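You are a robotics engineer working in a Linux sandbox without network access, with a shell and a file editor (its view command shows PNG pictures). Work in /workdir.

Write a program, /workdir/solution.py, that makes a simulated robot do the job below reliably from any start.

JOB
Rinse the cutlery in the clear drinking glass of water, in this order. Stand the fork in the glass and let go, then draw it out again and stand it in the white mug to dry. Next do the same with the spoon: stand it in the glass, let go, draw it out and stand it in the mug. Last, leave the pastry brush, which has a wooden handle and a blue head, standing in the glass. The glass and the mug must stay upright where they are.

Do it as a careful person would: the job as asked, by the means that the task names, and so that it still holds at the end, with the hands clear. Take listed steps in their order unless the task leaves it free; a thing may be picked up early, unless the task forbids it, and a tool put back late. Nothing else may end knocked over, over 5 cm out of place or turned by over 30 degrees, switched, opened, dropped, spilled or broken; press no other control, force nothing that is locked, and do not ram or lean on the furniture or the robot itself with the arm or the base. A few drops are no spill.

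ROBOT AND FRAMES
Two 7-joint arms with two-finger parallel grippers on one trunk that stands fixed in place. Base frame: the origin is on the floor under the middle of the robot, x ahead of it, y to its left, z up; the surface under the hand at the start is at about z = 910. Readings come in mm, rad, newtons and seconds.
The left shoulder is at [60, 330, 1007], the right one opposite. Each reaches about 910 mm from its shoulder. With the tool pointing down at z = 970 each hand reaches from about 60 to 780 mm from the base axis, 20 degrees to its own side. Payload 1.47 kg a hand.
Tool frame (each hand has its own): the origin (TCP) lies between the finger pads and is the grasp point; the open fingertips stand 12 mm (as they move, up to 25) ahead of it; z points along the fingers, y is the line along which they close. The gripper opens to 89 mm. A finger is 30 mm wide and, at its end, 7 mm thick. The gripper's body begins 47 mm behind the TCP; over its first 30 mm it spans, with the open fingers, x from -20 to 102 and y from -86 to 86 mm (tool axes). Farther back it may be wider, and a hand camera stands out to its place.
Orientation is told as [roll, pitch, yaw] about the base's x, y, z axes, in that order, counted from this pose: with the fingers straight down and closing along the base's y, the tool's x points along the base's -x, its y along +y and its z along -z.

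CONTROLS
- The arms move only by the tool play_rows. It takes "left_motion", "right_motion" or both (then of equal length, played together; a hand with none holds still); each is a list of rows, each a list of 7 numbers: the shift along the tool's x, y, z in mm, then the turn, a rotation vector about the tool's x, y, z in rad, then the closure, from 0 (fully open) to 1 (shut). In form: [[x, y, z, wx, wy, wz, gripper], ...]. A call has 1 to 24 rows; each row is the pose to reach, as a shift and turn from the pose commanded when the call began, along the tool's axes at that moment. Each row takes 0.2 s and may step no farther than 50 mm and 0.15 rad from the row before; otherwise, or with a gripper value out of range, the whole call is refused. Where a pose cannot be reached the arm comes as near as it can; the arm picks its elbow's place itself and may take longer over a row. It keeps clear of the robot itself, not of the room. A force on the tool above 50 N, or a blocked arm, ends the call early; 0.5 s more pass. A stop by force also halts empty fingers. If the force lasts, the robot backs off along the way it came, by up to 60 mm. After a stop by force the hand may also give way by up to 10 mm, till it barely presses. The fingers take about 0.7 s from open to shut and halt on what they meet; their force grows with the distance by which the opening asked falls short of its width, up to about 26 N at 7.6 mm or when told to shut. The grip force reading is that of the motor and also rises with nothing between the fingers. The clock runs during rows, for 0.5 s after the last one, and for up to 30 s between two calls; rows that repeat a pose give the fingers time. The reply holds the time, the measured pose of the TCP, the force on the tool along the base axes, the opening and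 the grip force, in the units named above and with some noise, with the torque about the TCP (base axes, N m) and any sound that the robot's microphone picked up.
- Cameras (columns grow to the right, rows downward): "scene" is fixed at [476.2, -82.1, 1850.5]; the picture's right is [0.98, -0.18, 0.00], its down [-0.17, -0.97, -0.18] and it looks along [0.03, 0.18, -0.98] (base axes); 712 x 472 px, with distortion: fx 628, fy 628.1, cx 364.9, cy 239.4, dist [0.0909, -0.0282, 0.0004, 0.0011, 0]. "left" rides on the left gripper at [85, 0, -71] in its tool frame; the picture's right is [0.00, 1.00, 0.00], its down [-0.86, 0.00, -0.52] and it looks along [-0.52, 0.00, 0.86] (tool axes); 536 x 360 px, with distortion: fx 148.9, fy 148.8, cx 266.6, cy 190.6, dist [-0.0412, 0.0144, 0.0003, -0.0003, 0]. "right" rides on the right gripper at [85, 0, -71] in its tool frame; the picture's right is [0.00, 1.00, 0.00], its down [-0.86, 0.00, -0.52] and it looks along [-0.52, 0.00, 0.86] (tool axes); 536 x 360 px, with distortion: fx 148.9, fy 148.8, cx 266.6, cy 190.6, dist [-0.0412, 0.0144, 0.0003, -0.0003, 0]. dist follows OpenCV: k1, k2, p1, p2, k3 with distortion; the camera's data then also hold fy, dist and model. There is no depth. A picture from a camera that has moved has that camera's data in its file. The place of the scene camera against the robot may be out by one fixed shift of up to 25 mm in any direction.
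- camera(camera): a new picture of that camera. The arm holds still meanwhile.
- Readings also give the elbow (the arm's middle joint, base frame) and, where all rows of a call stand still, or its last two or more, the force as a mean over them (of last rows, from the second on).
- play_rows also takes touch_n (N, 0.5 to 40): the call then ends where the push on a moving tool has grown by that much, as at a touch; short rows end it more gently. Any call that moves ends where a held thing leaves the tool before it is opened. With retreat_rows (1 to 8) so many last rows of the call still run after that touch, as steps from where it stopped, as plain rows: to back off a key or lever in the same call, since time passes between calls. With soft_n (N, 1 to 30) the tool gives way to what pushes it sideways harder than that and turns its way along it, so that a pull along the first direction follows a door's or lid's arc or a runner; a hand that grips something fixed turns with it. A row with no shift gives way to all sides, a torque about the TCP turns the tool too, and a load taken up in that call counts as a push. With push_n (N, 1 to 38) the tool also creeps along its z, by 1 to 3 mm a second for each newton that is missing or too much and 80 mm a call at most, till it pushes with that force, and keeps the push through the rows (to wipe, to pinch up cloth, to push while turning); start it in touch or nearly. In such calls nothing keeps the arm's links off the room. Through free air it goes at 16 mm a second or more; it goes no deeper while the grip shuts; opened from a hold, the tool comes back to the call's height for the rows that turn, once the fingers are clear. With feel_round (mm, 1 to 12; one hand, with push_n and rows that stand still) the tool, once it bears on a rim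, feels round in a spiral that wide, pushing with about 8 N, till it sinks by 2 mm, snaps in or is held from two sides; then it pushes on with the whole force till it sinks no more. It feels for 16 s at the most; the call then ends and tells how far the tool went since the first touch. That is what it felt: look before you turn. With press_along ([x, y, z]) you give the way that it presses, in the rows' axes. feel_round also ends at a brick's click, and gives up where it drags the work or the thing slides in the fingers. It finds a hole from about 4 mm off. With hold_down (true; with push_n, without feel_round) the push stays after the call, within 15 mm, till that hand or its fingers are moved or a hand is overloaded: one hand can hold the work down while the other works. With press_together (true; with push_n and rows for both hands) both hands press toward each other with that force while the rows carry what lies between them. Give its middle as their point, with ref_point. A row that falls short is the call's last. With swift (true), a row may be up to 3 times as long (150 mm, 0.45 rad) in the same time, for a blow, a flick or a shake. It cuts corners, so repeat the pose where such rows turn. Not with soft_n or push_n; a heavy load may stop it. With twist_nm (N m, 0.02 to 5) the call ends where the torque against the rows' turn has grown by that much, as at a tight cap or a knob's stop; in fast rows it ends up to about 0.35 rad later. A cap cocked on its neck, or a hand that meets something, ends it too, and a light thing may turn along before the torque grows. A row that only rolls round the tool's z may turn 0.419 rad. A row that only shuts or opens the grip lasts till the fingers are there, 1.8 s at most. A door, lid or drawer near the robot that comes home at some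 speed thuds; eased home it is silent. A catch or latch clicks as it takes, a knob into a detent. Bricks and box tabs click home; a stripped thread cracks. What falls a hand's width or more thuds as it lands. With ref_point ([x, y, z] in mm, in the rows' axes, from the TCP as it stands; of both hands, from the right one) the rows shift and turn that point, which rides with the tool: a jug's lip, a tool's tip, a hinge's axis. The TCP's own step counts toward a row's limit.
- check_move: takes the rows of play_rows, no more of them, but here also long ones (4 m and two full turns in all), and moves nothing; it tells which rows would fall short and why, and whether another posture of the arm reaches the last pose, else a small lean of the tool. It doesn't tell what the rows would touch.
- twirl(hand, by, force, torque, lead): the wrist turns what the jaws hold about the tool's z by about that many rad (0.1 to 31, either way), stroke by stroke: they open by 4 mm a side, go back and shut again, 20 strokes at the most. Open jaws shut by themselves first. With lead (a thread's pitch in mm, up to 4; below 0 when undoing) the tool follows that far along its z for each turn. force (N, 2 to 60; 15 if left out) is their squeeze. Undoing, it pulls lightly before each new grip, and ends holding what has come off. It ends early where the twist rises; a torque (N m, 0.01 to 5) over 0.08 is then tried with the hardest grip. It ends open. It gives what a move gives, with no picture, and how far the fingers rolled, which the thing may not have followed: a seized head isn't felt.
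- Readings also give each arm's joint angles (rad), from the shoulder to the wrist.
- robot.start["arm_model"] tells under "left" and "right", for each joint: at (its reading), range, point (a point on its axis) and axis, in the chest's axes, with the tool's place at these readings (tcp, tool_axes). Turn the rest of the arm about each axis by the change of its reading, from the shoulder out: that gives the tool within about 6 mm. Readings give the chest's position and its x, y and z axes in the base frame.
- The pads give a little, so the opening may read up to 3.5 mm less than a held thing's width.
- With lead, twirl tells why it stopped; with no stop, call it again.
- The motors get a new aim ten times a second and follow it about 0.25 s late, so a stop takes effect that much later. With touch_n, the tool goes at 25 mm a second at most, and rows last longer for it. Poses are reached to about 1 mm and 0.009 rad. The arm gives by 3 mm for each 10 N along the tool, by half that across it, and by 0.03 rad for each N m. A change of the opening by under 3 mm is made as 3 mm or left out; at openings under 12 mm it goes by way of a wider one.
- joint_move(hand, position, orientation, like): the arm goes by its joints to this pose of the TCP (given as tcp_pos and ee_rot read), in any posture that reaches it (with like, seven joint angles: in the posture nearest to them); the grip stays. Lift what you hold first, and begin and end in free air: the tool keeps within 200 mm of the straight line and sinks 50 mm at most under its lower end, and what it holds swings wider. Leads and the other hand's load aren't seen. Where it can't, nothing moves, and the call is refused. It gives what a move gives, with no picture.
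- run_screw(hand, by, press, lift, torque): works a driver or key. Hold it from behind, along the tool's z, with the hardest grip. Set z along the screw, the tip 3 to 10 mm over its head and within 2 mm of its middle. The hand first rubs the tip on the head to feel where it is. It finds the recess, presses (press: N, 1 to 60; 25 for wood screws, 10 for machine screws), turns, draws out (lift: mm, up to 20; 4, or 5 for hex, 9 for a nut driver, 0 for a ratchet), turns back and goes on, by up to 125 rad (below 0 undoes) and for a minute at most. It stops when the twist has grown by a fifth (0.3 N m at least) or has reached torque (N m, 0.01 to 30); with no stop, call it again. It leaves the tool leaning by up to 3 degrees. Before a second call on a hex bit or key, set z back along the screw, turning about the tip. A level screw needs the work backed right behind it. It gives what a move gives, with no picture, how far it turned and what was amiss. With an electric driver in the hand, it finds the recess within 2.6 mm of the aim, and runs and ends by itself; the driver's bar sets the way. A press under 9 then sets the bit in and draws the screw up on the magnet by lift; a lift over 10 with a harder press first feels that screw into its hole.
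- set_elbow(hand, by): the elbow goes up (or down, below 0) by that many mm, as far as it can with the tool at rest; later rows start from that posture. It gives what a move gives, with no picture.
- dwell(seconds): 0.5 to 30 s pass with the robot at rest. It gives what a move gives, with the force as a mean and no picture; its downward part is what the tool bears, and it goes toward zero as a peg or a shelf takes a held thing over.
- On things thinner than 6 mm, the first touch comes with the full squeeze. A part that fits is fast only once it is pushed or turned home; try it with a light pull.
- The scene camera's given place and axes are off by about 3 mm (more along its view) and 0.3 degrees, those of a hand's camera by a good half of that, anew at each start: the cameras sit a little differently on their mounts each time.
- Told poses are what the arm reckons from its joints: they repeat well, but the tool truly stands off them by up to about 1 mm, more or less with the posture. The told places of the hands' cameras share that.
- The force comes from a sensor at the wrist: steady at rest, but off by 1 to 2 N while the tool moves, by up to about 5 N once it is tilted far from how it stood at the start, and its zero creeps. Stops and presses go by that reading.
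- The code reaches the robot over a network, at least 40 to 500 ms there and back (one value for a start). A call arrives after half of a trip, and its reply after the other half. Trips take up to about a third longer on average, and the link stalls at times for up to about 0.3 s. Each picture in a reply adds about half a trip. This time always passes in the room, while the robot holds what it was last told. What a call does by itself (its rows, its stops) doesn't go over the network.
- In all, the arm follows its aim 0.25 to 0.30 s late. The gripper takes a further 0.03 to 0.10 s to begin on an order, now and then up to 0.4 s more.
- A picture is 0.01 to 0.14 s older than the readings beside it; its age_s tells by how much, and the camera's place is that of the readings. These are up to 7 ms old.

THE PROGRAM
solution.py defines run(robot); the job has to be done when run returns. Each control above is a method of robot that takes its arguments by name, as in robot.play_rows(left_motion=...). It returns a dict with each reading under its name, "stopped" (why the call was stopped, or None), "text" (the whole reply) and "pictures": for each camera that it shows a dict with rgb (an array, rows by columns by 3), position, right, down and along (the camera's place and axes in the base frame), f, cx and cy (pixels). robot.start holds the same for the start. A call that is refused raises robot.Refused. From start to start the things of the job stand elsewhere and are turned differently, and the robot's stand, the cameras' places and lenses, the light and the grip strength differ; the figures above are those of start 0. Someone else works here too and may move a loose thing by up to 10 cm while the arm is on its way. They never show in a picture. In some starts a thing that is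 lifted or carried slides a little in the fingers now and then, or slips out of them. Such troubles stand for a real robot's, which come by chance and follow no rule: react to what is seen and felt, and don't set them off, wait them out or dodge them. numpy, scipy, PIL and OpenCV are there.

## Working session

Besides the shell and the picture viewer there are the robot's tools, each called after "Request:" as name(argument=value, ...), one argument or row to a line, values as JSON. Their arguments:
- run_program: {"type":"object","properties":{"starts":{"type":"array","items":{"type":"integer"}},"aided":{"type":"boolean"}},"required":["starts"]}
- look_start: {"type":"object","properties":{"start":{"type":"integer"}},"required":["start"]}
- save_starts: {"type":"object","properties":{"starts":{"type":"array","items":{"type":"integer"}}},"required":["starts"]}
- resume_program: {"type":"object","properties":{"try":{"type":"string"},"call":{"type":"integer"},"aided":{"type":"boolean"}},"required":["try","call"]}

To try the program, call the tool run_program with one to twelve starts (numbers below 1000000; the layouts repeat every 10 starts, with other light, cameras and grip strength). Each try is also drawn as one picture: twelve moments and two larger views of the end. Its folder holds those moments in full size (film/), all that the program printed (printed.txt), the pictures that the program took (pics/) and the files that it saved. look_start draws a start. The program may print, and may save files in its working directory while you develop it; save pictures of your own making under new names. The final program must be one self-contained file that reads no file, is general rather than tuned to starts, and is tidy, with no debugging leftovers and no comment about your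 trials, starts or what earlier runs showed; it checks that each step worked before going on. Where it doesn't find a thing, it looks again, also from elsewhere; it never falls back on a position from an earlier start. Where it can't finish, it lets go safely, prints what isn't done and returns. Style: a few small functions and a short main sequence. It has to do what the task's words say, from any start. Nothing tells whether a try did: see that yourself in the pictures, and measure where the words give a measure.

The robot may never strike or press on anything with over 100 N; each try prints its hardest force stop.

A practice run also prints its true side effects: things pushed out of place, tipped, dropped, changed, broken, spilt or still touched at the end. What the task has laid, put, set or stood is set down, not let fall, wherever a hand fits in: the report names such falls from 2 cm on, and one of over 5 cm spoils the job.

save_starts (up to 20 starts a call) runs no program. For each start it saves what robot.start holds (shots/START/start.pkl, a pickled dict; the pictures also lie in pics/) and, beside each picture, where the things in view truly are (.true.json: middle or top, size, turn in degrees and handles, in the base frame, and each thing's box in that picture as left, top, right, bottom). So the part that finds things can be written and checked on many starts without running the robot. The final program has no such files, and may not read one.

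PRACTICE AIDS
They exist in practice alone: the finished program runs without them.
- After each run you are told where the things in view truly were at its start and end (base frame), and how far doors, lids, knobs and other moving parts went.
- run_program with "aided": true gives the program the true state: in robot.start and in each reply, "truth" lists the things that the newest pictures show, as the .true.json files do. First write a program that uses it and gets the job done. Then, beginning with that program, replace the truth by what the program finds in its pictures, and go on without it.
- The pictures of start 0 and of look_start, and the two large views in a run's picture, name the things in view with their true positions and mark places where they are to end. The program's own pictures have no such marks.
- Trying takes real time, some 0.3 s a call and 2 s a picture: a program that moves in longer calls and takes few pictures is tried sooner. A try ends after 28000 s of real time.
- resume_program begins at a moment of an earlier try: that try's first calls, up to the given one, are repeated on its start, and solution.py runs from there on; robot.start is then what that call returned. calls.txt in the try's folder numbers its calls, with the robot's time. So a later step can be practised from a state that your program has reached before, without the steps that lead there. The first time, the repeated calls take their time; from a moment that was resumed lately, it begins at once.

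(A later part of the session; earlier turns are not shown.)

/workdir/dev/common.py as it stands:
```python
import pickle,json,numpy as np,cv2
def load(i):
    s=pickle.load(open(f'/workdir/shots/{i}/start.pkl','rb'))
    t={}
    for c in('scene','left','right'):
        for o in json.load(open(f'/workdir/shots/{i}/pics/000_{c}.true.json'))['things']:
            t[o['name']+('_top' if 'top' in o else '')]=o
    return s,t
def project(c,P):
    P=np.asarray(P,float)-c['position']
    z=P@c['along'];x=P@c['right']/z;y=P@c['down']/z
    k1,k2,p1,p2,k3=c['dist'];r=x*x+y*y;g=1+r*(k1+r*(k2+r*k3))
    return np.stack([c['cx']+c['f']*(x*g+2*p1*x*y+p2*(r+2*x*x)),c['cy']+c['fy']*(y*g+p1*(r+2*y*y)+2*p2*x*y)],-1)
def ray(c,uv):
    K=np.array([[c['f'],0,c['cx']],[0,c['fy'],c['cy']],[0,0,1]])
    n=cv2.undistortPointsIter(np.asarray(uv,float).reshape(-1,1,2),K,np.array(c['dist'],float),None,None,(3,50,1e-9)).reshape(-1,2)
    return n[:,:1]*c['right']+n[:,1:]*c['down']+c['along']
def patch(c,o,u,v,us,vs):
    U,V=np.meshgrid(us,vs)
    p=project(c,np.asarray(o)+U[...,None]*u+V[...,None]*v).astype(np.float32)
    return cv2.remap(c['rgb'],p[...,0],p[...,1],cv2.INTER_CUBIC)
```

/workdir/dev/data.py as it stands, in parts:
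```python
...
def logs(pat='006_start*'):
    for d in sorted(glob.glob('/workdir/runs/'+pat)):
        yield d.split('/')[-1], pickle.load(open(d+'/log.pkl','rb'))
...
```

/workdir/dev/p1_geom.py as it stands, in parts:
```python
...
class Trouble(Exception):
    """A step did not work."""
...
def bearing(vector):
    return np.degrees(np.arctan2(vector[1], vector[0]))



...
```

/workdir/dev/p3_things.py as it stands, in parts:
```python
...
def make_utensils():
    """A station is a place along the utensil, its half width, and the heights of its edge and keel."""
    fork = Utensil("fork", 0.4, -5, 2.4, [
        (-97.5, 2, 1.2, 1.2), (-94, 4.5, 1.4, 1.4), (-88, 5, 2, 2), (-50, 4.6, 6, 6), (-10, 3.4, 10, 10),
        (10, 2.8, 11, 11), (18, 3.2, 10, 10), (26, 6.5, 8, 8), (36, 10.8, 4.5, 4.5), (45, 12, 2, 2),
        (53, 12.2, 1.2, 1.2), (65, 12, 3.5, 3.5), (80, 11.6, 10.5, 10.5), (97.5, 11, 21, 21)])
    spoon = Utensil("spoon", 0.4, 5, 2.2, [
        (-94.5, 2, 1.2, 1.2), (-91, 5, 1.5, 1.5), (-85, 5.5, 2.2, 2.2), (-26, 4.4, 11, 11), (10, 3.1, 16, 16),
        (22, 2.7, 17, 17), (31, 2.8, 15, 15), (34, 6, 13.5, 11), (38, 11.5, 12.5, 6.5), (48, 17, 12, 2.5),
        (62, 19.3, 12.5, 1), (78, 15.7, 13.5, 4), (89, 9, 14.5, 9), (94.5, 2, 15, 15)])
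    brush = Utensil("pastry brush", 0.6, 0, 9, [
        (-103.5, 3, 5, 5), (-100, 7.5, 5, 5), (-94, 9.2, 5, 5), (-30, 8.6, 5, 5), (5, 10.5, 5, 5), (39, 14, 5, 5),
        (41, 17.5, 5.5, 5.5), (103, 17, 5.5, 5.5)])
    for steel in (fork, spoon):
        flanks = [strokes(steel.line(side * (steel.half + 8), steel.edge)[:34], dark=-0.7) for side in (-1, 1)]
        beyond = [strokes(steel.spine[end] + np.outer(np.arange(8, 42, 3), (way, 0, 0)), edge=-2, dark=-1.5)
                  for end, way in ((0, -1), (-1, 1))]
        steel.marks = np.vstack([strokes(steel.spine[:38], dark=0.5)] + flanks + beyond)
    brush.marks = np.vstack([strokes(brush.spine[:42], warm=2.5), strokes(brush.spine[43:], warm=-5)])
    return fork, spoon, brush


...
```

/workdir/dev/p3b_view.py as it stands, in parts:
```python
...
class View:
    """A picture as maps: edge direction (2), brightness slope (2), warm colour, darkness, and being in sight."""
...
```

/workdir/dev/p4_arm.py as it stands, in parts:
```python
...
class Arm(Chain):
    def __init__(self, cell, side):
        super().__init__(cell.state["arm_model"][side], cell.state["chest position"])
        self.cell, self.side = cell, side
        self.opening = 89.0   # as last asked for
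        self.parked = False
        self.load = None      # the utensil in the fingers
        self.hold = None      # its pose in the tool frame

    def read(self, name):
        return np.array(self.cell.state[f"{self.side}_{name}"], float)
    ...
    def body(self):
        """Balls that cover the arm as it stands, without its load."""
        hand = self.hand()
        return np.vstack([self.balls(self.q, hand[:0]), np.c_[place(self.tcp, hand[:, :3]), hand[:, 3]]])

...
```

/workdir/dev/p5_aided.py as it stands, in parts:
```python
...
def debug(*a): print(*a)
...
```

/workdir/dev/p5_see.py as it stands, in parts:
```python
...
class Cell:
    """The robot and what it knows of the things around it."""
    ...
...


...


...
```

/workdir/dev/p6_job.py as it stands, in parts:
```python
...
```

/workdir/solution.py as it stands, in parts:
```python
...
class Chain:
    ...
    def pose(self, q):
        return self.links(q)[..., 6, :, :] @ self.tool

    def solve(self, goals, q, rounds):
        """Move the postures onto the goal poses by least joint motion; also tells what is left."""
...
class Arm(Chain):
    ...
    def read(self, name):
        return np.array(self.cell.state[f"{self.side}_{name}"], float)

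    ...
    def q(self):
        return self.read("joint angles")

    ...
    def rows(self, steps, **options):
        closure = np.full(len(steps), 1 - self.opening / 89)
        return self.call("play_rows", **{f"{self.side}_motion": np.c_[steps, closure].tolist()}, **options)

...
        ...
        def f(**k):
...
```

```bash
        self.parked = False
        for arm in (self, self.other):
            if arm.load and arm.read("gripper_width") < 0.8:
                raise Trouble(f"the {arm.lose().name} slipped out")
        stopped = self.cell.state["stopped"]
        if stopped and "as much as was asked" not in stopped:
            raise Trouble(stopped)
        return bool(stopped)

    def take(self, utensil, pose):
        """Shut the fingers on the utensil, which stands at that pose and which they centre."""
        hold = inverse(self.tcp) @ pose
        if not 1.5 < self.grip(0) < utensil.width(inverse(hold)[0, 3]) + 10:
            raise Trouble(f"the {self.side} hand missed the {utensil.name}")
        self.hold = shift(hold[0, 3], 0, hold[2, 3]) @ turn("YX", -np.degrees(np.arctan2(hold[2, 0], hold[0, 0])), 0 if hold[1, 1] > 0 else 180)
        self.load, utensil.pose, utensil.vessel, utensil.sought = utensil, None, None, 0

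    def let_go(self, opening):
        utensil, self.load = self.load, None
        self.grip(opening)
        return utensil

    def lose(self):
        """Note that the utensil has fallen, perhaps into the vessel under its head."""
        utensil, self.load = self.load, None
        pose = self.tcp @ self.hold
        utensil.lost = utensil.dropped = True
        for vessel in self.cell.placed_vessels():
            if np.linalg.norm(place(pose, utensil.spine)[-8, :2] - vessel.centre) < 45:
                set_standing(utensil, vessel, *stance(pose))
        return utensil
E
sed -i 's/^JOINT_STEP = .*/&\nCARRYING_SPACE = (460, -60, 0), (800, 130, 1080)/' p4_arm.py
cat > p5_see.py <<'E'


# ---------------------------------------------------------------- finding things

OUTLOOKS = ("scene", None), ("left", (720, 80)), ("right", (470, -30)), ("left", (470, 160)), ("right", (700, -70))
WORK_MIDDLE, WORK_SPAN = (580, 30), 330


class Cell:
    """The robot and what it knows of the things around it."""

    def __init__(self, robot):
        self.robot, self.state = robot, robot.start
        self.random, self.setbacks = np.random.default_rng(0), 0
        self.arms = self.left, self.right = Arm(self, "left"), Arm(self, "right")
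        self.utensils = self.fork, self.spoon, self.brush = make_utensils()
        self.vessels = self.glass, self.mug = make_vessels()

    def placed_vessels(self):
        return [vessel for vessel in self.vessels if vessel.pose is not None]

    def loose_balls(self, but=None):
        placed = [utensil for utensil in self.utensils if utensil.pose is not None and utensil is not but]
        return np.vstack([utensil.balls_at(utensil.pose) for utensil in placed] + [(0, 0, 0, 1)])

    def look(self, camera):
        picture = self.robot.camera(camera=camera)["pictures"][camera]
        return View(picture, np.vstack([arm.body() for arm in self.arms]))


def fits_on_counter(thing, views, centre, span, seeds):
    def posed(x, y, heading):
        return shifts(centre[0] + x, centre[1] + y, COUNTER) @ turns("Z", heading)
    return search(thing.outline, views, posed, (span, span, thing.half_turn), (7, 7, 6), seeds=seeds)


def find(cell, thing, views, span):
    """Look for a thing on the counter within a span of where it was; tells whether it was found."""
    rivals = [other for other in (cell.vessels if thing in cell.vessels else cell.utensils) if other is not thing]
    centre = WORK_MIDDLE if span == WORK_SPAN else thing.centre
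    fits = fits_on_counter(thing, views, centre, span, 3 + span // 25)
    if not thing.lost:
        fits = [(mark + 0.12 * (np.linalg.norm(pose[:2, 3] - centre) < 30), pose) for mark, pose in fits]
    for mark, pose in sorted(fits, key=lambda fit: -fit[0]):
        if mark < thing.sure:
            break
        if all(fits_on_counter(rival, views, pose[:2, 3], 15, 3)[0][0] < mark for rival in rivals):
            thing.pose, thing.lost, thing.vessel = pose, False, None
            return True
    return False


def refind(cell, thing, views):
    """Look for a thing that someone may have moved; tells how far it is from where it was."""
    was = thing.centre
    if not find(cell, thing, views, 125):
        thing.lost = True
        raise Trouble(f"the {thing.name} is not where it was")
    return np.linalg.norm(thing.centre - was)


def set_standing(utensil, vessel, heading, face):
    utensil.vessel = vessel
    utensil.pose = shift(*vessel.centre) @ turn("Z", heading) @ resting(utensil, vessel, face)


def find_standing(utensil, view, span):
    """Look for the handle over the rim of its vessel; tells whether it is there."""
    heading, face = stance(utensil.pose)
    set_standing(utensil, utensil.vessel, heading, face)
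    axis, foot = shift(*utensil.vessel.centre), utensil.pose @ shift(*utensil.spine[-1])

    def posed(swing, tilt):
        return axis @ turns("Z", swing) @ inverse(axis) @ foot @ turns("Y", tilt) @ inverse(foot) @ utensil.pose

    mark, pose = search(utensil.handle_outline, [view], posed, (span, 4), (3, 2), pull=0.02)[0]
    utensil.lost = mark < 0.2
    if not utensil.lost and abs((stance(pose)[0] - heading + 180) % 360 - 180) > 8:
        set_standing(utensil, utensil.vessel, *stance(pose))
    return not utensil.lost


def see_hold(arm, view):
    """Correct the pose of the held utensil, which may have slid or swivelled between the pads."""
    utensil, tool, fits = arm.load, arm.tcp, []
    flipped = [arm.hold @ shift(z=utensil.edge.max()) @ turn("X", 180)] if utensil.dropped else []
    for hold in [arm.hold] + flipped:
        pads = tool @ shift(*-hold[:3, 3]) @ hold

        def posed(along, across, swivel):
            return pads @ shifts(along, 0, across) @ turns("Y", swivel) @ inverse(pads) @ tool @ hold

        fits += search(utensil.outline, [view], posed, (22, 12, 40), (5, 4, 2), pull=0.02)
    mark, pose = max(fits, key=lambda fit: fit[0])
    if mark < 0.2 and arm.cell.setbacks < 4:
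        raise Trouble(f"the {utensil.name} does not show well in the {arm.side} hand")
    arm.hold, utensil.dropped = inverse(tool) @ pose, False


def lookout(target, heading, distance, rise):
    """Tool pose whose camera sees the target, clear of its own fingers, from that far and that many degrees above."""
    return aimed(target, heading, 90 - rise) @ shift(z=-distance) @ turn("Y", 18) @ shift(-85, 0, 71)


def outlook(cell, camera, spot):
    """A view of the counter from the scene camera, or from a hand over a spot."""
    for arm in cell.arms:
        if not arm.load and arm.side != camera:
            arm.park()
    if spot:
        arm = getattr(cell, camera)
        ways = [[lookout((*spot, COUNTER), heading, 400, rise)] for heading in range(-90, 91, 15) for rise in (55, 70)]
        arm.go(ways, 0, arm.riding(), cell.loose_balls())
    return cell.look(camera)


def seek(cell, thing):
    """Look for a thing from one outlook after the other."""
    for _ in OUTLOOKS:
        camera, spot = OUTLOOKS[thing.sought % len(OUTLOOKS)]
        thing.sought += 1
        if spot and getattr(cell, camera).load:
            continue
        view = outlook(cell, camera, spot)
        if (spot and thing.vessel and find_standing(thing, view, 180)) or find(cell, thing, [view], WORK_SPAN):
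            return
    raise Trouble(f"the {thing.name} is not to be seen")


def show(arm, pose, postures, target):
    """Have the other hand look from the side while this one carries its utensil to a pose; tells the view."""
    cell, helper = arm.cell, arm.other
    facing = bearing((pose @ arm.hold)[:3, 0])
    ways, dislike = [], []
    for heading, distance, rise in itertools.product(range(-135, 136, 15), (200, 250, 310, 380), (22, 35, 48)):
        ways.append([lookout(target, heading, distance, rise)])
        dislike.append(distance / 50 + 8 * np.cos(np.radians(heading - facing)) ** 2 + abs(rise - 35) / 15)
    busy = arm.balls(postures[::3], np.vstack([hand_balls(45), arm.load.balls_at(arm.hold)])).reshape(-1, 4)
    helper.go(ways, dislike, helper.hand(), np.vstack([cell.loose_balls(), busy]))
    before = cell.look(helper.side)
    arm.move(pose)
    view = cell.look(helper.side)
    see_hold(arm, view.since(before))
    return view
E
cat > p6_job.py <<'E'


# ---------------------------------------------------------------- from and to the counter

def picking_ways(utensil):
    """Ways down to grips with the fingertips on the counter astride the utensil, and how little each is liked."""
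    ways, dislike = [], []
    for along, pitch, roll, camera in itertools.product((0, -12, 10, -30), (0, -10, 10, -20, 20), (0, -8, 8), (0, 180)):
        grip = utensil.pose @ shift(utensil.neck + along) @ turn("YXZ", pitch, roll, camera) @ TOOL_DOWN @ shift(z=-17)
        tips = place(grip, np.array([(x, y, 25.0) for x in (-15, 15) for y in (-20, 20)]))
        grip = shift(z=COUNTER - tips[:, 2].min()) @ grip
        ways.append([shift(z=25) @ grip @ shift(z=-95), shift(z=25) @ grip, grip, shift(z=110) @ grip])
        dislike.append(abs(along) / 6 + (pitch / 12) ** 2 + abs(roll) / 5)
    return np.array(ways), dislike


def pick(cell, utensil):
    """Take the utensil by its neck, with the right hand if that reaches it."""
    opening, others = utensil.width(utensil.neck) + 26, cell.loose_balls(utensil)
    reachable = np.isfinite(cell.right.rate(picking_ways(utensil)[0], hand_balls(opening), others, True)[0]).any()
    arm = cell.right if reachable else cell.left
    arm.other.park()
    arm.grip(opening)
    for _ in range(5):
        best = arm.go(*picking_ways(utensil), hand_balls(opening), others, True)[0]
        view = cell.look(arm.side)
        for vessel in cell.vessels:
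            find(cell, vessel, [view], 28)
        was = utensil.pose
        if refind(cell, utensil, [view]) < 10 and gap(was, utensil.pose)[1] < 0.1:
            break
    _, near, grip, lifted = picking_ways(utensil)[0][best]
    if (arm.move(near, shift(z=10) @ grip, step=5, touch=6)
            or not arm.move(shift(z=-6) @ grip, step=0.8, touch=3) or arm.tcp[2, 3] > grip[2, 3] + 7):
        raise Trouble(f"the fingers did not come down on the counter beside the {utensil.name}")
    if refind(cell, utensil, [cell.look(arm.side)]) > 15:
        raise Trouble(f"the {utensil.name} has been moved")
    arm.take(utensil, utensil.pose)
    arm.move(lifted)


def lay_down(arm):
    """Set the held utensil down on a free part of the counter."""
    cell, riding = arm.cell, arm.riding()
    ways, dislike = [], []
    for x, y, heading, slope, face in itertools.product((450, 510), (-40, 30, 100), range(0, 360, 45), (0, 20, 40), (0, 180)):
        tool = shift(x, y) @ turn("ZYX", heading, slope, face) @ inverse(arm.hold)
        tool = shift(z=COUNTER - (place(tool, riding[:, :3])[:, 2] - riding[:, 3]).min()) @ tool
        ways.append([shift(z=100) @ tool, tool, shift(z=20) @ tool @ shift(z=-70)])
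        dislike.append(((tool @ arm.hold)[2, 3] - COUNTER) / 4 + slope / 4 + face / 40)
    arm.other.park()
    _, down, away = ways[arm.go(ways, dislike, riding, cell.loose_balls(), True)[0]]
    arm.move(shift(z=15) @ down, step=5, touch=5) or arm.move(shift(z=-25) @ down, step=1, touch=3)
    pose = arm.tcp @ arm.hold
    utensil = arm.let_go(36)
    utensil.pose = shift(*pose[:2, 3], COUNTER) @ turn("Z", stance(pose)[0])
    arm.move(away)


# ---------------------------------------------------------------- from hand to hand

def handle_grip(utensil, face, slant=35):
    """Tool pose, in the utensil's frame, that takes the end of the handle from behind and below."""
    return shift(*utensil.at(utensil.along[0] + 19)) @ turn("XYZ", face, 90 - slant, 180) @ shift(z=-4)


def taking_way(grip):
    return [grip @ shift(z=-75), grip, shift(z=40) @ grip]


def hand_over(giver, taker):
    cell, utensil = giver.cell, giver.load
    face = 0 if giver.hold[2, 2] < 0 else 180
    offers, dislike = [], []
    for x, y, z, heading, slope in itertools.product((440, 490, 540), (-20, 40, 100), (1030, 1070, 1120, 1170), (-60, -80, -100), (40, 55)):
        offers.append(shift(x, y, z) @ turn("ZYX", heading, slope, face))
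        dislike.append(abs(x - 490) / 40 + abs(y - 40) / 60 + (z - 1030) / 50)
    taking = np.array([taking_way(offer @ handle_grip(utensil, face)) for offer in offers])
    dislike += taker.rate(taking, hand_balls(45), cell.loose_balls())[0]
    giving = [[tool @ shift(z=-65), tool] for tool in offers @ inverse(giver.hold)]
    best, postures = giver.go(giving, dislike, giver.riding(), cell.loose_balls())
    taker.grip(45)
    show(giver, giving[best][1], postures, place(offers[best], utensil.spine)[25])

    pose, face, slants = giver.tcp @ giver.hold, 0 if giver.hold[2, 2] < 0 else 180, np.array([35, 27, 43])
    taking = [taking_way(pose @ handle_grip(utensil, face, slant)) for slant in slants]
    others = np.vstack([cell.loose_balls(), giver.body()])
    _, grip, lifted = taking[taker.go([way[:2] for way in taking], abs(slants - 35) / 2, hand_balls(45), others)[0]]
    taker.move(grip)
    taker.take(utensil, pose)
    giver.let_go(40)
    giver.move(giver.tcp @ shift(z=-65))
    taker.move(lifted)


# ---------------------------------------------------------------- into and out of a vessel

LEANS = np.array([15, 21, 27])


def standing_ways(arm, vessel, paths):
    """Tool ways for paths of the utensil into the vessel: from beside it, in, and away again."""
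    over, down, rest = np.moveaxis(shift(*vessel.centre) @ paths, -3, 0)
    beside = over.copy()
    beside[..., :2, 3] -= 45 * over[..., :2, 0] / np.linalg.norm(over[..., :2, 0], axis=-1, keepdims=True)
    tools = np.stack([beside, over, down, rest], -3) @ inverse(arm.hold)
    return np.concatenate([tools, tools[..., 3:, :, :] @ shift(z=-70)], -3)


def hover(arm, vessel):
    """Hold the utensil over the vessel and see both; tells the path in and the view."""
    cell, utensil = arm.cell, arm.load
    liked = -20 if vessel is cell.glass else 20 if utensil is cell.fork else -65
    paths, dislike = [], []
    for lean, face in itertools.product(LEANS, (0, 180)):
        path = way_in(utensil, vessel, lean, face)
        camera_below = (path[1] @ inverse(arm.hold))[2, 0] < 0
        for heading in range(-120, 91, 10):
            paths.append(turn("Z", heading) @ path)
            dislike.append(abs(lean - 18) / 6 + 3 * camera_below + abs(heading - liked) / 20)
    ways = standing_ways(arm, vessel, np.array(paths))
    best, postures = arm.go(ways, dislike, hand_balls(36), cell.loose_balls())
    was = arm.hold
    view = show(arm, ways[best, 1], postures, (*vessel.centre, vessel.rim + 60))
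    if refind(cell, vessel, [view, cell.look(arm.side)]) > 25:
        raise Trouble(f"the {vessel.name} stands elsewhere")
    if gap(*(hold @ shift(*utensil.spine[-1]) for hold in (was, arm.hold)))[0] > 25:
        raise Trouble(f"the {utensil.name} has slid in the fingers")
    return paths[best], view


def stand(arm, vessel):
    """Lower the utensil to the floor of the vessel, lean it to the rim and let go."""
    cell, utensil = arm.cell, arm.load
    path, before = hover(arm, vessel)
    way = standing_ways(arm, vessel, path)[1:]
    if np.isinf(arm.rate(way[None], hand_balls(36), arm.around())[0][0]):
        raise Trouble(f"the way into the {vessel.name} is not clear")
    over, down = way[:2]
    arm.move(over, step=10)
    touched = (arm.move(shift(z=18) @ down, step=5, touch=5) or arm.move(shift(z=-16) @ down, step=0.8, touch=2.5))
    rise = arm.tcp[2, 3] - down[2, 3]
    if not touched or rise > 30:
        raise Trouble(f"the {utensil.name} did not come down on the floor of the {vessel.name}")
    arm.hold = arm.hold @ shift(x=rise / -path[1][2, 0])
    down, rest, away = standing_ways(arm, vessel, path)[2:]
    arm.move(shift(z=1.5) @ down, rest, step=6)
    set_standing(utensil, vessel, *stance(path[2]))
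    arm.let_go(36)
    arm.move(away)
    view = cell.look(arm.other.side)
    refind(cell, vessel, [view, cell.look(arm.side)])
    if not find_standing(utensil, view.since(before), 60):
        raise Trouble(f"the {utensil.name} does not show in the {vessel.name}")


def draw_out(arm, utensil):
    cell, vessel, pose = arm.cell, utensil.vessel, utensil.pose
    heading, face = stance(pose)
    grip = handle_grip(utensil, face)
    paths = [shift(*vessel.centre) @ turn("Z", heading) @ way_in(utensil, vessel, lean, face) @ grip for lean in LEANS]
    ways = [[pose @ grip @ shift(z=-70), pose @ grip, shift(z=8) @ down, over] for over, down, _ in paths]
    others = np.vstack([cell.loose_balls(utensil), arm.other.body()])
    _, grip, upright, over = ways[arm.go(ways, abs(LEANS - 20) / 6, hand_balls(45), others)[0]]
    arm.grip(45)
    arm.move(grip, step=12)
    utensil.lost = True
    arm.take(utensil, pose)
    utensil.lost = False
    arm.move(upright, over, step=10)


# ---------------------------------------------------------------- the job

def withdraw(arm):
    """Get a hand out of close quarters after a step has gone wrong."""
    cell = arm.cell
    if arm.load:
        lack = COUNTER + 125 - place(arm.tcp @ arm.hold, arm.load.spine)[:, 2].min()
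        if lack > 10 and clearance(arm.balls(arm.q, arm.riding())[-11:], cell.placed_vessels(), cell.loose_balls()) < 10:
            arm.move(shift(z=lack) @ arm.tcp, step=10)
    elif arm.opening == 0 or clearance(arm.body()[11:], cell.placed_vessels(), arm.around()) < 15 and not arm.parked:
        arm.grip(max(arm.opening, 36))
        arm.move(arm.tcp @ shift(z=-75))


def next_step(cell, utensil, vessel):
    left, right = cell.arms
    missing = [thing for thing in (*cell.vessels, utensil) if thing.lost]
    if missing:
        seek(cell, missing[0])
    elif left.load and inverse(left.hold)[0, 3] < -50:
        stand(left, vessel)
    elif left.load:
        lay_down(left)
    elif right.load:
        hand_over(right, left)
    elif utensil.vessel:
        draw_out(left, utensil)
    else:
        pick(cell, utensil)


def bring(cell, utensil, vessel):
    """Step on, from whatever has happened, till the utensil is seen standing in the vessel."""
    cell.setbacks = 0
    while utensil.lost or utensil.vessel is not vessel:
        try:
            next_step(cell, utensil, vessel)
        except Trouble as trouble:
            print(trouble)
            cell.setbacks += 1
            for arm in cell.arms:
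                withdraw(arm)
            if cell.setbacks > 10:
                raise


def clear_hands(cell):
    for arm in (cell.right, cell.left):
        try:
            if arm.load:
                lay_down(arm)
            arm.park()
        except Trouble as trouble:
            print(trouble)


def run(robot):
    cell = Cell(robot)
    steps = [(cell.fork, cell.glass), (cell.fork, cell.mug), (cell.spoon, cell.glass), (cell.spoon, cell.mug),
             (cell.brush, cell.glass)]
    try:
        for thing in (*cell.vessels, *cell.utensils):
            seek(cell, thing)
        while steps:
            bring(cell, *steps[0])
            steps.pop(0)
    except Trouble as trouble:
        print(f"{trouble}; not done:", ", ".join(f"{utensil.name} into {vessel.name}" for utensil, vessel in steps))
    clear_hands(cell)
E
cat > p9_dev.py <<'E'


# ================= development wrapper: only logs =================
import pickle, time, traceback
LOG, TEXT, TRUTH, CTX = [], [], {}, {}
USE_TRUTH = False
def say(*a): TEXT.append(' '.join(str(x) for x in a))
def true_pose(o, near):
    c = [shift(*o['centre']) @ turn('ZYX', o['yaw'], s * t, r) @ shift(z=-o['size'][2] / 2) for s in (1, -1) for t, r in ((o['tilt'], 0), (180 - o['tilt'], 180))]
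    return min(c, key=lambda p: gap(p, near)[1])
def truth_of(thing):
    if isinstance(thing, Vessel):
        n = {'glass': 'tumbler', 'mug': 'mug'}[thing.name]
        if n + '_top' in TRUTH: return np.array(TRUTH[n + '_top']['top'][:2])
        return np.array(TRUTH[n]['centre'][:2]) if n == 'tumbler' and n in TRUTH else None
    return TRUTH.get(thing.name)
def _look(cell, camera):
    r = cell.robot.camera(camera=camera)
    t = {o['name'] + ('_top' if 'top' in o else ''): o for o in r.get('truth', [])}
    TRUTH.update(t)
    arms = np.vstack([arm.body() for arm in cell.arms])
    v = View(r['pictures'][camera], arms); v.n = len(LOG)
    LOG.append(dict(camera=camera, picture=r['pictures'][camera], arms=arms, truth=dict(TRUTH), fresh=list(t), step=CTX.get('step'), calls=[]))
    return v
Cell.look = _look
_since = View.since
def since(s, b):
    v = _since(s, b); v.before = b.n; return v
View.since = since
_search = search
def search(*a, **k):
    f = _search(*a, **k); CTX.setdefault('fits', []).append(f); return f
_find = find
def find(cell, thing, views, span):
    CTX['fits'] = []; was, lost = thing.pose, thing.lost; t0 = time.process_time()
    ok = _find(cell, thing, views, span); tr = truth_of(thing); e = ''
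    if tr is not None and ok:
        e = (thing.centre - tr).round(0) if isinstance(thing, Vessel) else (((thing.centre - tr['centre'][:2]) @ thing.pose[:2, :2]).round(0), round((bearing(thing.pose[:3, 0]) - tr['yaw'] + 180) % 360 - 180))
    LOG[views[0].n]['calls'].append(('find', thing.name, [v.n for v in views], span, was, lost))
    say('    find', thing.name, [v.n for v in views], span, ok, 'grade %.2f' % CTX['fits'][0][0][0], 'rivals', [round(float(f[0][0]), 2) for f in CTX['fits'][1:]], thing.centre.round(0) if ok else '', 'err', e, 'cpu %.1f' % (time.process_time() - t0))
    return ok
_see_hold = see_hold
def see_hold(arm, view):
    CTX['fits'] = []; u, was = arm.load, arm.hold
    LOG[view.n]['calls'].append(('hold', u.name, view.before, arm.side, arm.tcp, was))
    try: _see_hold(arm, view)
    finally:
        ends = u.spine[[5, -1]]; P = arm.tcp @ arm.hold; tr = truth_of(u); e = ''
        if tr:
            T = true_pose(tr, P); e = 'err %s prior err %s' % tuple(((place(X, ends) - place(T, ends)) @ T[:3, :3]).round(0).tolist() for X in (P, arm.tcp @ was))
            if USE_TRUTH:
                H = inverse(arm.tcp) @ T; arm.hold = shift(H[0, 3], 0, H[2, 3]) @ turn("YX", -np.degrees(np.arctan2(H[2, 0], H[0, 0])), 0 if H[1, 1] > 0 else 180)
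        d = place(inverse(P), view.eye[None])[0]
        say('    hold', arm.side, u.name, view.n, 'grade %.2f' % CTX['fits'][0][0][0], 'eye', d.round(0), 'change', ((place(arm.hold, ends) - place(was, ends)) @ was[:3, :3]).round(0)[:, [0, 2]].tolist(), e)
_find_standing = find_standing
def find_standing(u, view, span):
    CTX['fits'] = []; LOG[view.n]['calls'].append(('standing', u.name, getattr(view, 'before', None), u.vessel.name, u.vessel.centre, u.pose, span))
    ok = _find_standing(u, view, span); tr = truth_of(u); e = ''
    if tr:
        T = true_pose(tr, u.pose); e = ((place(u.pose, u.spine[[5]]) - place(T, u.spine[[5]])) @ T[:3, :3]).round(0)
    say('    standing', u.name, view.n, ok, 'grade %.2f' % CTX['fits'][0][0][0], 'err', e)
    return ok
def traced(f):
    def g(*a):
        cell = a[0] if isinstance(a[0], Cell) else a[0].cell; CTX['step'] = f.__name__
        say(f.__name__, [getattr(x, 'name', getattr(x, 'side', '')) for x in a], 'call', CTX['n'], 't %.0f' % cell.state['clock'])
        try: return f(*a)
        except Trouble as t:
            say('  TROUBLE', t, 'call', CTX['n']); raise
    return g
pick, lay_down, hand_over, stand, draw_out, seek = map(traced, (pick, lay_down, hand_over, stand, draw_out, seek))
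_rate = Arm.rate
def rate(s, *a):
    r = _rate(s, *a); CTX['cost'] = r[0].copy(); return r
Arm.rate = rate
_go = Arm.go
def go(s, ways, *a):
    t0, n0 = time.process_time(), CTX['n']; b, q = _go(s, ways, *a)
    say('    go', s.side, b, 'of', len(ways), np.array(ways)[b][0][:3, 3].round(0), 'q', q[0].round(1), 'calls', CTX['n'] - n0, 'cpu %.1f' % (time.process_time() - t0)); return b, q
Arm.go = go
_route = Arm.route
def route(s, goal):
    r = _route(s, goal)
    if r is None: say('    NO ROUTE', s.side)
    return r
Arm.route = route
_swing = Arm.swing
def swing(s, q):
    r = _swing(s, q)
    if not r: say('    SWING FAILED', s.side, q.round(2), s.q.round(2))
    return r
Arm.swing = swing
_move = Arm.move
def move(s, *p, **k):
    r = _move(s, *p, **k)
    if r: say('    touch', s.side, k, 'left', (s.tcp[:3, 3] - p[-1][:3, 3]).round(1), s.read('force'))
    return r
Arm.move = move
_take = Arm.take
def take(s, u, pose):
    try: _take(s, u, pose)
    finally: say('    take', s.side, s.read('gripper_width'), s.read('force'))
Arm.take = take
class Counting:
    def __init__(s, robot): s.robot, s.start, s.Refused = robot, robot.start, robot.Refused
    def __getattr__(s, name):
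        def f(**k):
            CTX['n'] += 1; return getattr(s.robot, name)(**k)
        return f
_run = run
def run(robot):
    CTX['n'] = 0; np.set_printoptions(suppress=True)
    try: _run(Counting(robot))
    except Exception: print(traceback.format_exc())
    say('END calls', CTX['n'], 'cpu %.0f' % time.process_time())
    open('debug.txt', 'w').write('\n'.join(TEXT) + '\n')
    for l in LOG: l['picture'] = dict(l['picture'])
    pickle.dump(LOG, open('log.pkl', 'wb'))
E
cat > build.sh <<'E'
cd /workdir/dev; cat p1_geom.py p2_kin.py p3_things.py p3b_view.py p4_arm.py p5_see.py p6_job.py > core.py
if [ "$1" = final ]; then cp core.py ../solution.py; else cat core.py p9_dev.py > ../solution.py; fi
if [ "$1" = truth ]; then sed -i 's/^USE_TRUTH = False/USE_TRUTH = True/' ../solution.py; fi
E
sh build.sh truth; sed -i 's#/workdir/solution.py#/workdir/dev/core.py#' data.py; python -c "import core"
```

```text
(no output)
```

```bash
cd /workdir/dev; cat > fake.py <<'E'
# kinematic stand-in for the robot, to check the planning offline
import sys,time,json,pickle,numpy as np,os
from common import load
src=open('/workdir/solution.py').read(); M={}; exec(src,M)
class Fake:
    class Refused(Exception): pass
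    def __init__(s,i):
        s.start,t=load(i); s.truth=list(t.values()); s.C={h:M['Chain'](s.start['arm_model'][h],s.start['chest position']) for h in('left','right')}
        s.q={h:np.array(s.start[h+'_joint angles']) for h in s.C}; s.w={h:89 for h in s.C}; s.n=0
    def st(s,stop=None):
        r={'stopped':stop,'clock':0,'truth':s.truth,'pictures':s.start['pictures']}; s.n+=1
        for h in s.C:
            T=s.C[h].pose(s.q[h]); r[h+'_tcp_pos']=T[:3,3].round(1); r[h+'_ee_rot']=M['Rotation'].from_matrix((T@M['TOOL_DOWN'])[:3,:3]).as_euler('xyz'); r[h+'_joint angles']=s.q[h]; r[h+'_gripper_width']=max(s.w[h],9); r[h+'_force']=np.zeros(3)
        return r
    def camera(s,camera): return s.st()
    def joint_move(s,hand,position,orientation,like): s.q[hand]=np.array(like); return s.st()
    def play_rows(s,left_motion=None,right_motion=None,touch_n=None):
        h='left' if left_motion else 'right'; rows=np.array(left_motion or right_motion); T=s.C[h].pose(s.q[h]); hit=touch_n and touch_n<4
        assert np.linalg.norm(np.diff(np.vstack([np.zeros(3),rows[:,3:6]]),axis=0),axis=1).max()<0.15
        for r in rows[:len(rows)*2//3 if hit else None]:
            D=M['shift'](*r[:3]); D[:3,:3]=M['Rotation'].from_rotvec(r[3:6]).as_matrix(); s.q[h]=s.C[h].solve((T@D)[None],s.q[h][None],8)[0][0]; s.w[h]=89*(1-r[6])
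        return s.st('as much as was asked' if hit else None)
def find(cell,thing,views,span):
    if thing.pose is None or thing.lost:
        t=M['truth_of'](thing)
        thing.pose=M['shift'](*t,910) if isinstance(thing,M['Vessel']) else M['shift'](*t['centre'][:2],910)@M['turn']('Z',t['yaw'])
        if JIT: thing.pose=M['shift'](*JIT(thing))@thing.pose
    thing.lost=False; return True
JIT=None
M['find']=find; M['see_hold']=lambda a,v:0; M['find_standing']=lambda *a:True
class V:
    def __init__(s,*a):pass
    def since(s,b): return s
M['View']=V
if __name__=='__main__':
  os.chdir('/tmp')
  for i in map(int,sys.argv[1:]):
    t=time.time(); f=Fake(i); print('== start',i); M['TEXT'].clear(); M['LOG'].clear(); M['TRUTH'].clear(); M['run'](f); print('calls',f.n,'cpu',round(time.time()-t,1),'no route',sum('NO ROUTE' in l for l in M['TEXT']))
    os.system(f'cp debug.txt debug{i}.txt')
E
python fake.py 1; cat /tmp/debug1.txt | cut -c1-170 | head -60
```

```text
== start 1
calls 275 cpu 14.5 no route 0
seek ['', 'glass'] call 0 t 0
    go left 0 of 2 [ 250.  330. 1190.] q [-0.4 -1.1 -0.   2.3  0.3  1.7 -0.9] calls 4 cpu 0.0
    go right 0 of 2 [ 250. -330. 1190.] q [-0.4 -1.1 -0.   2.3  0.3  1.7 -0.9] calls 7 cpu 0.3
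seek ['', 'mug'] call 12 t 0
seek ['', 'fork'] call 13 t 0
seek ['', 'spoon'] call 14 t 0
seek ['', 'pastry brush'] call 15 t 0
pick ['', 'fork'] call 16 t 0
    go right 13 of 120 [ 482.   42. 1056.] q [0.7 0.2 0.  1.6 0.1 1.2 2.3] calls 6 cpu 0.5
    touch right {'step': 0.8, 'touch': 3} left [0.1 0.1 5.6] [0. 0. 0.]
    take right 9.0 [0. 0. 0.]
hand_over ['right', 'left'] call 29 t 0
    go right 100 of 216 [ 479.  -24. 1094.] q [ 0.4 -0.2 -0.   2.2  1.   0.9  1.6] calls 3 cpu 0.6
    go left 98 of 228 [ 380.   75. 1086.] q [ 0.6 -0.8  0.1  2.8 -1.   0.4  1.3] calls 3 cpu 0.1
    go left 0 of 3 [ 514.  175. 1090.] q [-0.3  0.2  0.1  1.9  1.3  1.8 -2.2] calls 7 cpu 0.3
    take left 9.0 [0. 0. 0.]
stand ['left', 'glass'] call 51 t 0
    go left 50 of 132 [ 499.  225. 1190.] q [-0.1 -0.4 -0.   2.2  1.   1.2 -1.5] calls 5 cpu 0.7
    go right 145 of 228 [ 473.   38. 1075.] q [ 1.3 -0.1 -0.6  2.6 -0.1 -0.6  0. ] calls 6 cpu 0.4
    touch left {'step': 0.8, 'touch': 2.5} left [-0.   0.1 21.3] [0. 0. 0.]
draw_out ['left', 'fork'] call 74 t 0
    go left 1 of 3 [ 484.  252. 1091.] q [-0.2 -0.4 -0.1  2.5  1.3  1.1 -1.9] calls 1 cpu 0.0
    take left 9.0 [0. 0. 0.]
stand ['left', 'mug'] call 79 t 0
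    go left 56 of 132 [ 461. -134. 1194.] q [ 1.2  0.1 -0.1  1.6 -1.   1.1  1.4] calls 8 cpu 0.6
    go right 157 of 228 [ 519. -239. 1078.] q [-0.1 -0.3 -0.1  2.4  1.4  1.1 -2.1] calls 12 cpu 0.6
    touch left {'step': 0.8, 'touch': 2.5} left [ 0.   0.  21.4] [0. 0. 0.]
pick ['', 'spoon'] call 111 t 0
    go left 0 of 2 [ 250.  330. 1190.] q [-0.4 -1.1 -0.   2.3  0.3  1.7 -0.9] calls 7 cpu 0.4
    go right 0 of 120 [ 391.   45. 1055.] q [ 0.8  0.1  0.   1.7  0.   1.4 -0.9] calls 8 cpu 0.6
    touch right {'step': 0.8, 'touch': 3} left [-0.  -0.   5.3] [0. 0. 0.]
    take right 9.0 [0. 0. 0.]
hand_over ['right', 'left'] call 133 t 0
    go right 100 of 216 [ 479.  -20. 1095.] q [ 0.4 -0.2  0.   2.1  0.7  0.9 -1.3] calls 3 cpu 0.6
    go left 98 of 228 [ 380.   73. 1088.] q [ 0.6 -0.8  0.1  2.7 -1.   0.4  1.3] calls 3 cpu 0.1
    go left 0 of 3 [ 513.  172. 1088.] q [-0.3  0.2  0.1  1.9  1.3  1.8 -2.2] calls 6 cpu 0.3
    take left 9.0 [0. 0. 0.]
stand ['left', 'glass'] call 154 t 0
    go left 50 of 132 [ 501.  223. 1187.] q [-0.1 -0.4 -0.   2.2  1.   1.1 -1.5] calls 5 cpu 0.6
    go right 145 of 228 [ 473.   38. 1075.] q [ 1.3 -0.1 -0.6  2.6 -0.1 -0.6  0. ] calls 5 cpu 0.4
    touch left {'step': 0.8, 'touch': 2.5} left [-0.  -0.  21.4] [0. 0. 0.]
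draw_out ['left', 'spoon'] call 176 t 0
    go left 1 of 3 [ 481.  257. 1071.] q [-0.2 -0.4 -0.1  2.5  1.4  1.2 -2.1] calls 1 cpu 0.0
    take left 9.0 [0. 0. 0.]
stand ['left', 'mug'] call 181 t 0
    go left 48 of 132 [ 559.  -21. 1190.] q [ 0.3  0.1  0.1  1.7  1.   1.  -1.4] calls 3 cpu 0.6
    go right 109 of 228 [ 458. -134. 1078.] q [ 0.1 -0.7  0.4  2.7 -1.7  0.3  2.1] calls 9 cpu 0.4
    touch left {'step': 0.8, 'touch': 2.5} left [ 0.  -0.  21.3] [0. 0. 0.]
pick ['', 'pastry brush'] call 205 t 0
    go left 0 of 2 [ 250.  330. 1190.] q [-0.4 -1.1 -0.   2.3  0.3  1.7 -0.9] calls 5 cpu 0.0
    go right 7 of 120 [ 416. -136. 1056.] q [ 0.6 -0.3 -0.   2.1 -0.2  1.3  1.4] calls 5 cpu 0.6
    touch right {'step': 0.8, 'touch': 3} left [-0.   0.   5.6] [0. 0. 0.]
    take right 9.0 [0. 0. 0.]
hand_over ['right', 'left'] call 222 t 0
    go right 100 of 216 [ 482.   -7. 1109.] q [ 0.5 -0.1  0.   1.9  0.5  1.1  2.1] calls 3 cpu 0.6
    go left 98 of 228 [ 381.   79. 1084.] q [ 0.6 -0.8  0.1  2.8 -1.   0.4  1.3] calls 3 cpu 0.1
    go left 0 of 3 [ 514.  178. 1095.] q [-0.3  0.2  0.1  1.9  1.3  1.8 -2.2] calls 6 cpu 0.3
    take left 9.0 [0. 0. 0.]
stand ['left', 'glass'] call 243 t 0
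    go left 50 of 132 [ 502.  220. 1209.] q [-0.1 -0.4 -0.   2.1  1.   1.2 -1.4] calls 5 cpu 0.7
```

```bash
cd /workdir/dev; cat > t13.py <<'E'
from data import *
class R: pass
r=R(); r.start=load(0)[0]; cell=Cell(r); U={u.name:u for u in cell.utensils}
def view(l):
    cell.state=l[3]['state']; return View(l[2],np.vstack([a.body() for a in cell.arms]))
for name,L in logs():
    v=view(L[1]); T=L[1][3]['truth']; out=name[-2:]
    for th in (*cell.vessels,*cell.utensils):
        F=fits_on_counter(th,[v],WORK_MIDDLE,WORK_SPAN,16); k={'glass':'tumbler_top','mug':'mug_top'}.get(th.name,th.name)
        c=np.array(T[k].get('top',T[k].get('centre'))[:2]) if k in T else F[0][1][:2,3]
        isg=[np.linalg.norm(f[1][:2,3]-c)<35 and (th.half_turn==0 or abs((bearing(f[1][:3,0])-T[k]['yaw']+180)%360-180)<10) for f in F]
        g=[f[0] for f,i in zip(F,isg) if i]; b=[f[0] for f,i in zip(F,isg) if not i]
        riv=max(fits_on_counter(o,[v],c,25,3)[0][0] for o in (cell.vessels if th in cell.vessels else cell.utensils) if o is not th)
        out+=f' | {th.name[:3]} {max(g+[0]):.2f} b{b[0]:.2f} r{riv:.2f}'
    print(out); out='   '
    for i,l in enumerate(L):
        bottom=l[0]=='held' and L[i-1][0]=='lying'
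        if (l[0]=='lying' and L[i-1][0]!='lying') or bottom:
            u=U[l[3]['name']]; o=l[3]['truth'].get(u.name)
            if not o: continue
            c=np.array(o['centre'][:2]); v=view(l); F=fits_on_counter(u,[v],c+(3,3),125,8)
            isg=[np.linalg.norm(f[1][:2,3]-c)<25 and abs((bearing(f[1][:3,0])-o['yaw']+180)%360-180)<10 for f in F]
            g=[f for f,i in zip(F,isg) if i]; b=[f[0] for f,i in zip(F,isg) if not i]
            riv=max(fits_on_counter(x,[v],c,15,3)[0][0] for x in cell.utensils if x is not u)
            out+=f' | {u.name[:2]}{"B" if bottom else ""} '+(f'{g[0][0]:.2f} {((g[0][1][:2,3]-c)@g[0][1][:2,:2]).round(0).astype(int)}' if g else 'none')+f' b{max(b+[0]):.2f} r{riv:.2f}'
    print(out)
E
time python t13.py
```

```text
20 | gla 0.89 b0.34 r0.54 | mug 0.84 b0.54 r0.34 | for 0.57 b0.48 r0.46 | spo 0.58 b0.46 r0.48 | pas 0.87 b0.40 r0.42
    | fo 0.55 [ 0 -1] b0.35 r0.41 | foB none b0.26 r0.22 | sp 0.55 [-3  1] b0.34 r0.39 | spB 0.36 [-2 -2] b0.38 r0.34 | pa 0.81 [ 1 -2] b0.40 r0.41
21 | gla 0.77 b0.37 r0.55 | mug 0.73 b0.55 r0.22 | for 0.55 b0.42 r0.44 | spo 0.50 b0.44 r0.42 | pas 0.82 b0.38 r0.33
    | fo 0.54 [1 0] b0.42 r0.38 | foB 0.37 [ 4 -3] b0.34 r0.24 | sp 0.54 [1 1] b0.36 r0.38 | spB 0.40 [-2 -1] b0.39 r0.35 | pa 0.80 [2 0] b0.44 r0.41 | paB 0.58 [3 1] b0.49 r0.27
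22 | gla 0.89 b0.27 r0.56 | mug 0.89 b0.56 r0.24 | for 0.54 b0.42 r0.48 | spo 0.53 b0.48 r0.42 | pas 0.81 b0.44 r0.42
    | fo 0.52 [-3 -2] b0.35 r0.43 | foB 0.48 [-1  0] b0.39 r0.26 | sp 0.54 [1 2] b0.35 r0.39 | spB 0.40 [ 1 -2] b0.42 r0.39 | pa 0.81 [ 2 -3] b0.43 r0.43 | paB 0.65 [ 8 -2] b0.44 r0.31
23 | gla 0.00 b0.34 r0.27 | mug 0.88 b0.39 r0.17 | for 0.55 b0.39 r0.48 | spo 0.49 b0.48 r0.38 | pas 0.84 b0.38 r0.38
    | fo 0.48 [-23   0] b0.41 r0.45 | foB none b0.37 r0.30 | sp 0.46 [-4  4] b0.36 r0.38 | spB 0.24 [-2  3] b0.32 r0.32 | pa 0.78 [5 0] b0.39 r0.53 | paB 0.67 [5 0] b0.57 r0.41
24 | gla 0.71 b0.24 r0.59 | mug 0.88 b0.59 r0.19 | for 0.50 b0.46 r0.43 | spo 0.59 b0.43 r0.46 | pas 0.85 b0.39 r0.36
    | fo 0.51 [-1 -3] b0.40 r0.39 | foB 0.42 [-3 -5] b0.37 r0.29 | sp 0.56 [-1 -5] b0.32 r0.42 | spB 0.45 [-3  0] b0.44 r0.36 | pa 0.82 [2 0] b0.44 r0.39 | paB 0.65 [4 0] b0.48 r0.31
25 | gla 0.71 b0.24 r0.51 | mug 0.80 b0.51 r0.24 | for 0.51 b0.40 r0.41 | spo 0.48 b0.41 r0.38 | pas 0.83 b0.45 r0.39
    | fo 0.56 [0 1] b0.38 r0.45 | foB 0.41 [1 1] b0.35 r0.30 | sp 0.54 [-8 -1] b0.41 r0.38 | spB 0.31 [-1 -1] b0.34 r0.33 | pa 0.83 [ 1 -1] b0.45 r0.42 | paB 0.63 [8 0] b0.50 r0.36
26 | gla 0.85 b0.25 r0.52 | mug 0.83 b0.52 r0.25 | for 0.61 b0.43 r0.46 | spo 0.52 b0.46 r0.43 | pas 0.85 b0.40 r0.39
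    | fo 0.56 [-2  2] b0.51 r0.46 | foB 0.37 [7 2] b0.37 r0.32 | sp 0.50 [ 0 -5] b0.33 r0.40 | spB 0.49 [0 3] b0.35 r0.35
27 | gla 0.84 b0.34 r0.60 | mug 0.87 b0.60 r0.23 | for 0.67 b0.49 r0.53 | spo 0.51 b0.53 r0.41 | pas 0.88 b0.47 r0.45
    | fo 0.57 [-1 -1] b0.39 r0.46 | foB 0.39 [-6  2] b0.44 r0.32 | sp 0.48 [ 1 -1] b0.30 r0.37 | spB 0.39 [2 4] b0.33 r0.28
28 | gla 0.90 b0.28 r0.60 | mug 0.88 b0.60 r0.28 | for 0.56 b0.50 r0.47 | spo 0.57 b0.47 r0.44 | pas 0.87 b0.43 r0.50
    | fo 0.51 [-3  2] b0.41 r0.41 | foB none b0.38 r0.21
29 | gla 0.84 b0.26 r0.54 | mug 0.83 b0.54 r0.25 | for 0.64 b0.43 r0.47 | spo 0.55 b0.47 r0.43 | pas 0.87 b0.42 r0.39
    | fo 0.55 [ 0 -1] b0.35 r0.36 | foB 0.43 [12  0] b0.38 r0.22 | sp 0.45 [-5 -1] b0.32 r0.41 | spB none b0.41 r0.27 | pa 0.76 [2 1] b0.36 r0.34 | paB 0.52 [7 1] b0.47 r0.21
real	2m45.313s
user	2m47.190s
sys	0m8.375s
```

```bash
cd /workdir/dev; python - <<'E'
s=open('p6_job.py').read()
s=s.replace('''    if refind(cell, utensil, [cell.look(arm.side)]) > 15:
        raise Trouble(f"the {utensil.name} has been moved")
''','')
s=s.replace('''    elif left.load:
        lay_down(left)
''','''    elif left.load or right.load and right.fumbles >= 3:
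        lay_down(left if left.load else right)
''')
s=s.replace('''            for arm in cell.arms:
                withdraw(arm)''','''            for arm in cell.arms:
                arm.fumbles += 1
                withdraw(arm)''')
open('p6_job.py','w').write(s)
s=open('p4_arm.py').read()
s=s.replace('''        self.hold = None      # its pose in the tool frame
''','''        self.hold = None      # its pose in the tool frame
        self.fumbles = 0      # setbacks since it was taken
''').replace("self.load, utensil.pose, utensil.vessel, utensil.sought = utensil, None, None, 0","self.load, self.fumbles = utensil, 0\n        utensil.pose, utensil.vessel, utensil.sought = None, None, 0")
open('p4_arm.py','w').write(s)
s=open('p5_see.py').read()
a=s.index("    fits = fits_on_counter(thing, views, centre, span, 3"); b=s.index("        if all(fits_on")
s=s[:a]+'''
    def trust(fit):
        return fit[0] * (1.15 if not thing.lost and np.linalg.norm(fit[1][:2, 3] - centre) < 30 else 1)

    for mark, pose in sorted(fits_on_counter(thing, views, centre, span, 3 + span // 25), key=trust, reverse=True):
        if trust((mark, pose)) < thing.sure:
            break
'''+s[b:]
s=s.replace("(22, 12, 40), (5, 4, 2), pull=0.02","(65, 12, 40), (5, 4, 2), pull=0.04").replace("arm.cell.setbacks < 4","arm.fumbles < 3")
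open('p5_see.py','w').write(s)
s=open('p3_things.py').read().replace('"fork", 0.4,','"fork", 0.43,').replace('"spoon", 0.4,','"spoon", 0.43,')
open('p3_things.py','w').write(s)
E
sh build.sh truth; python fake.py 0 2 3 4 5 6 7 8 9
```

```text
== start 0
the right arm has no clear way
the right arm has no clear way
calls 284 cpu 18.1 no route 2
== start 2
calls 292 cpu 14.2 no route 0
== start 3
calls 307 cpu 17.5 no route 2
== start 4
calls 289 cpu 13.6 no route 2
== start 5
calls 310 cpu 16.6 no route 2
== start 6
calls 289 cpu 14.2 no route 2
== start 7
calls 278 cpu 13.1 no route 1
== start 8
calls 303 cpu 12.8 no route 2
== start 9
calls 269 cpu 14.4 no route 0
```

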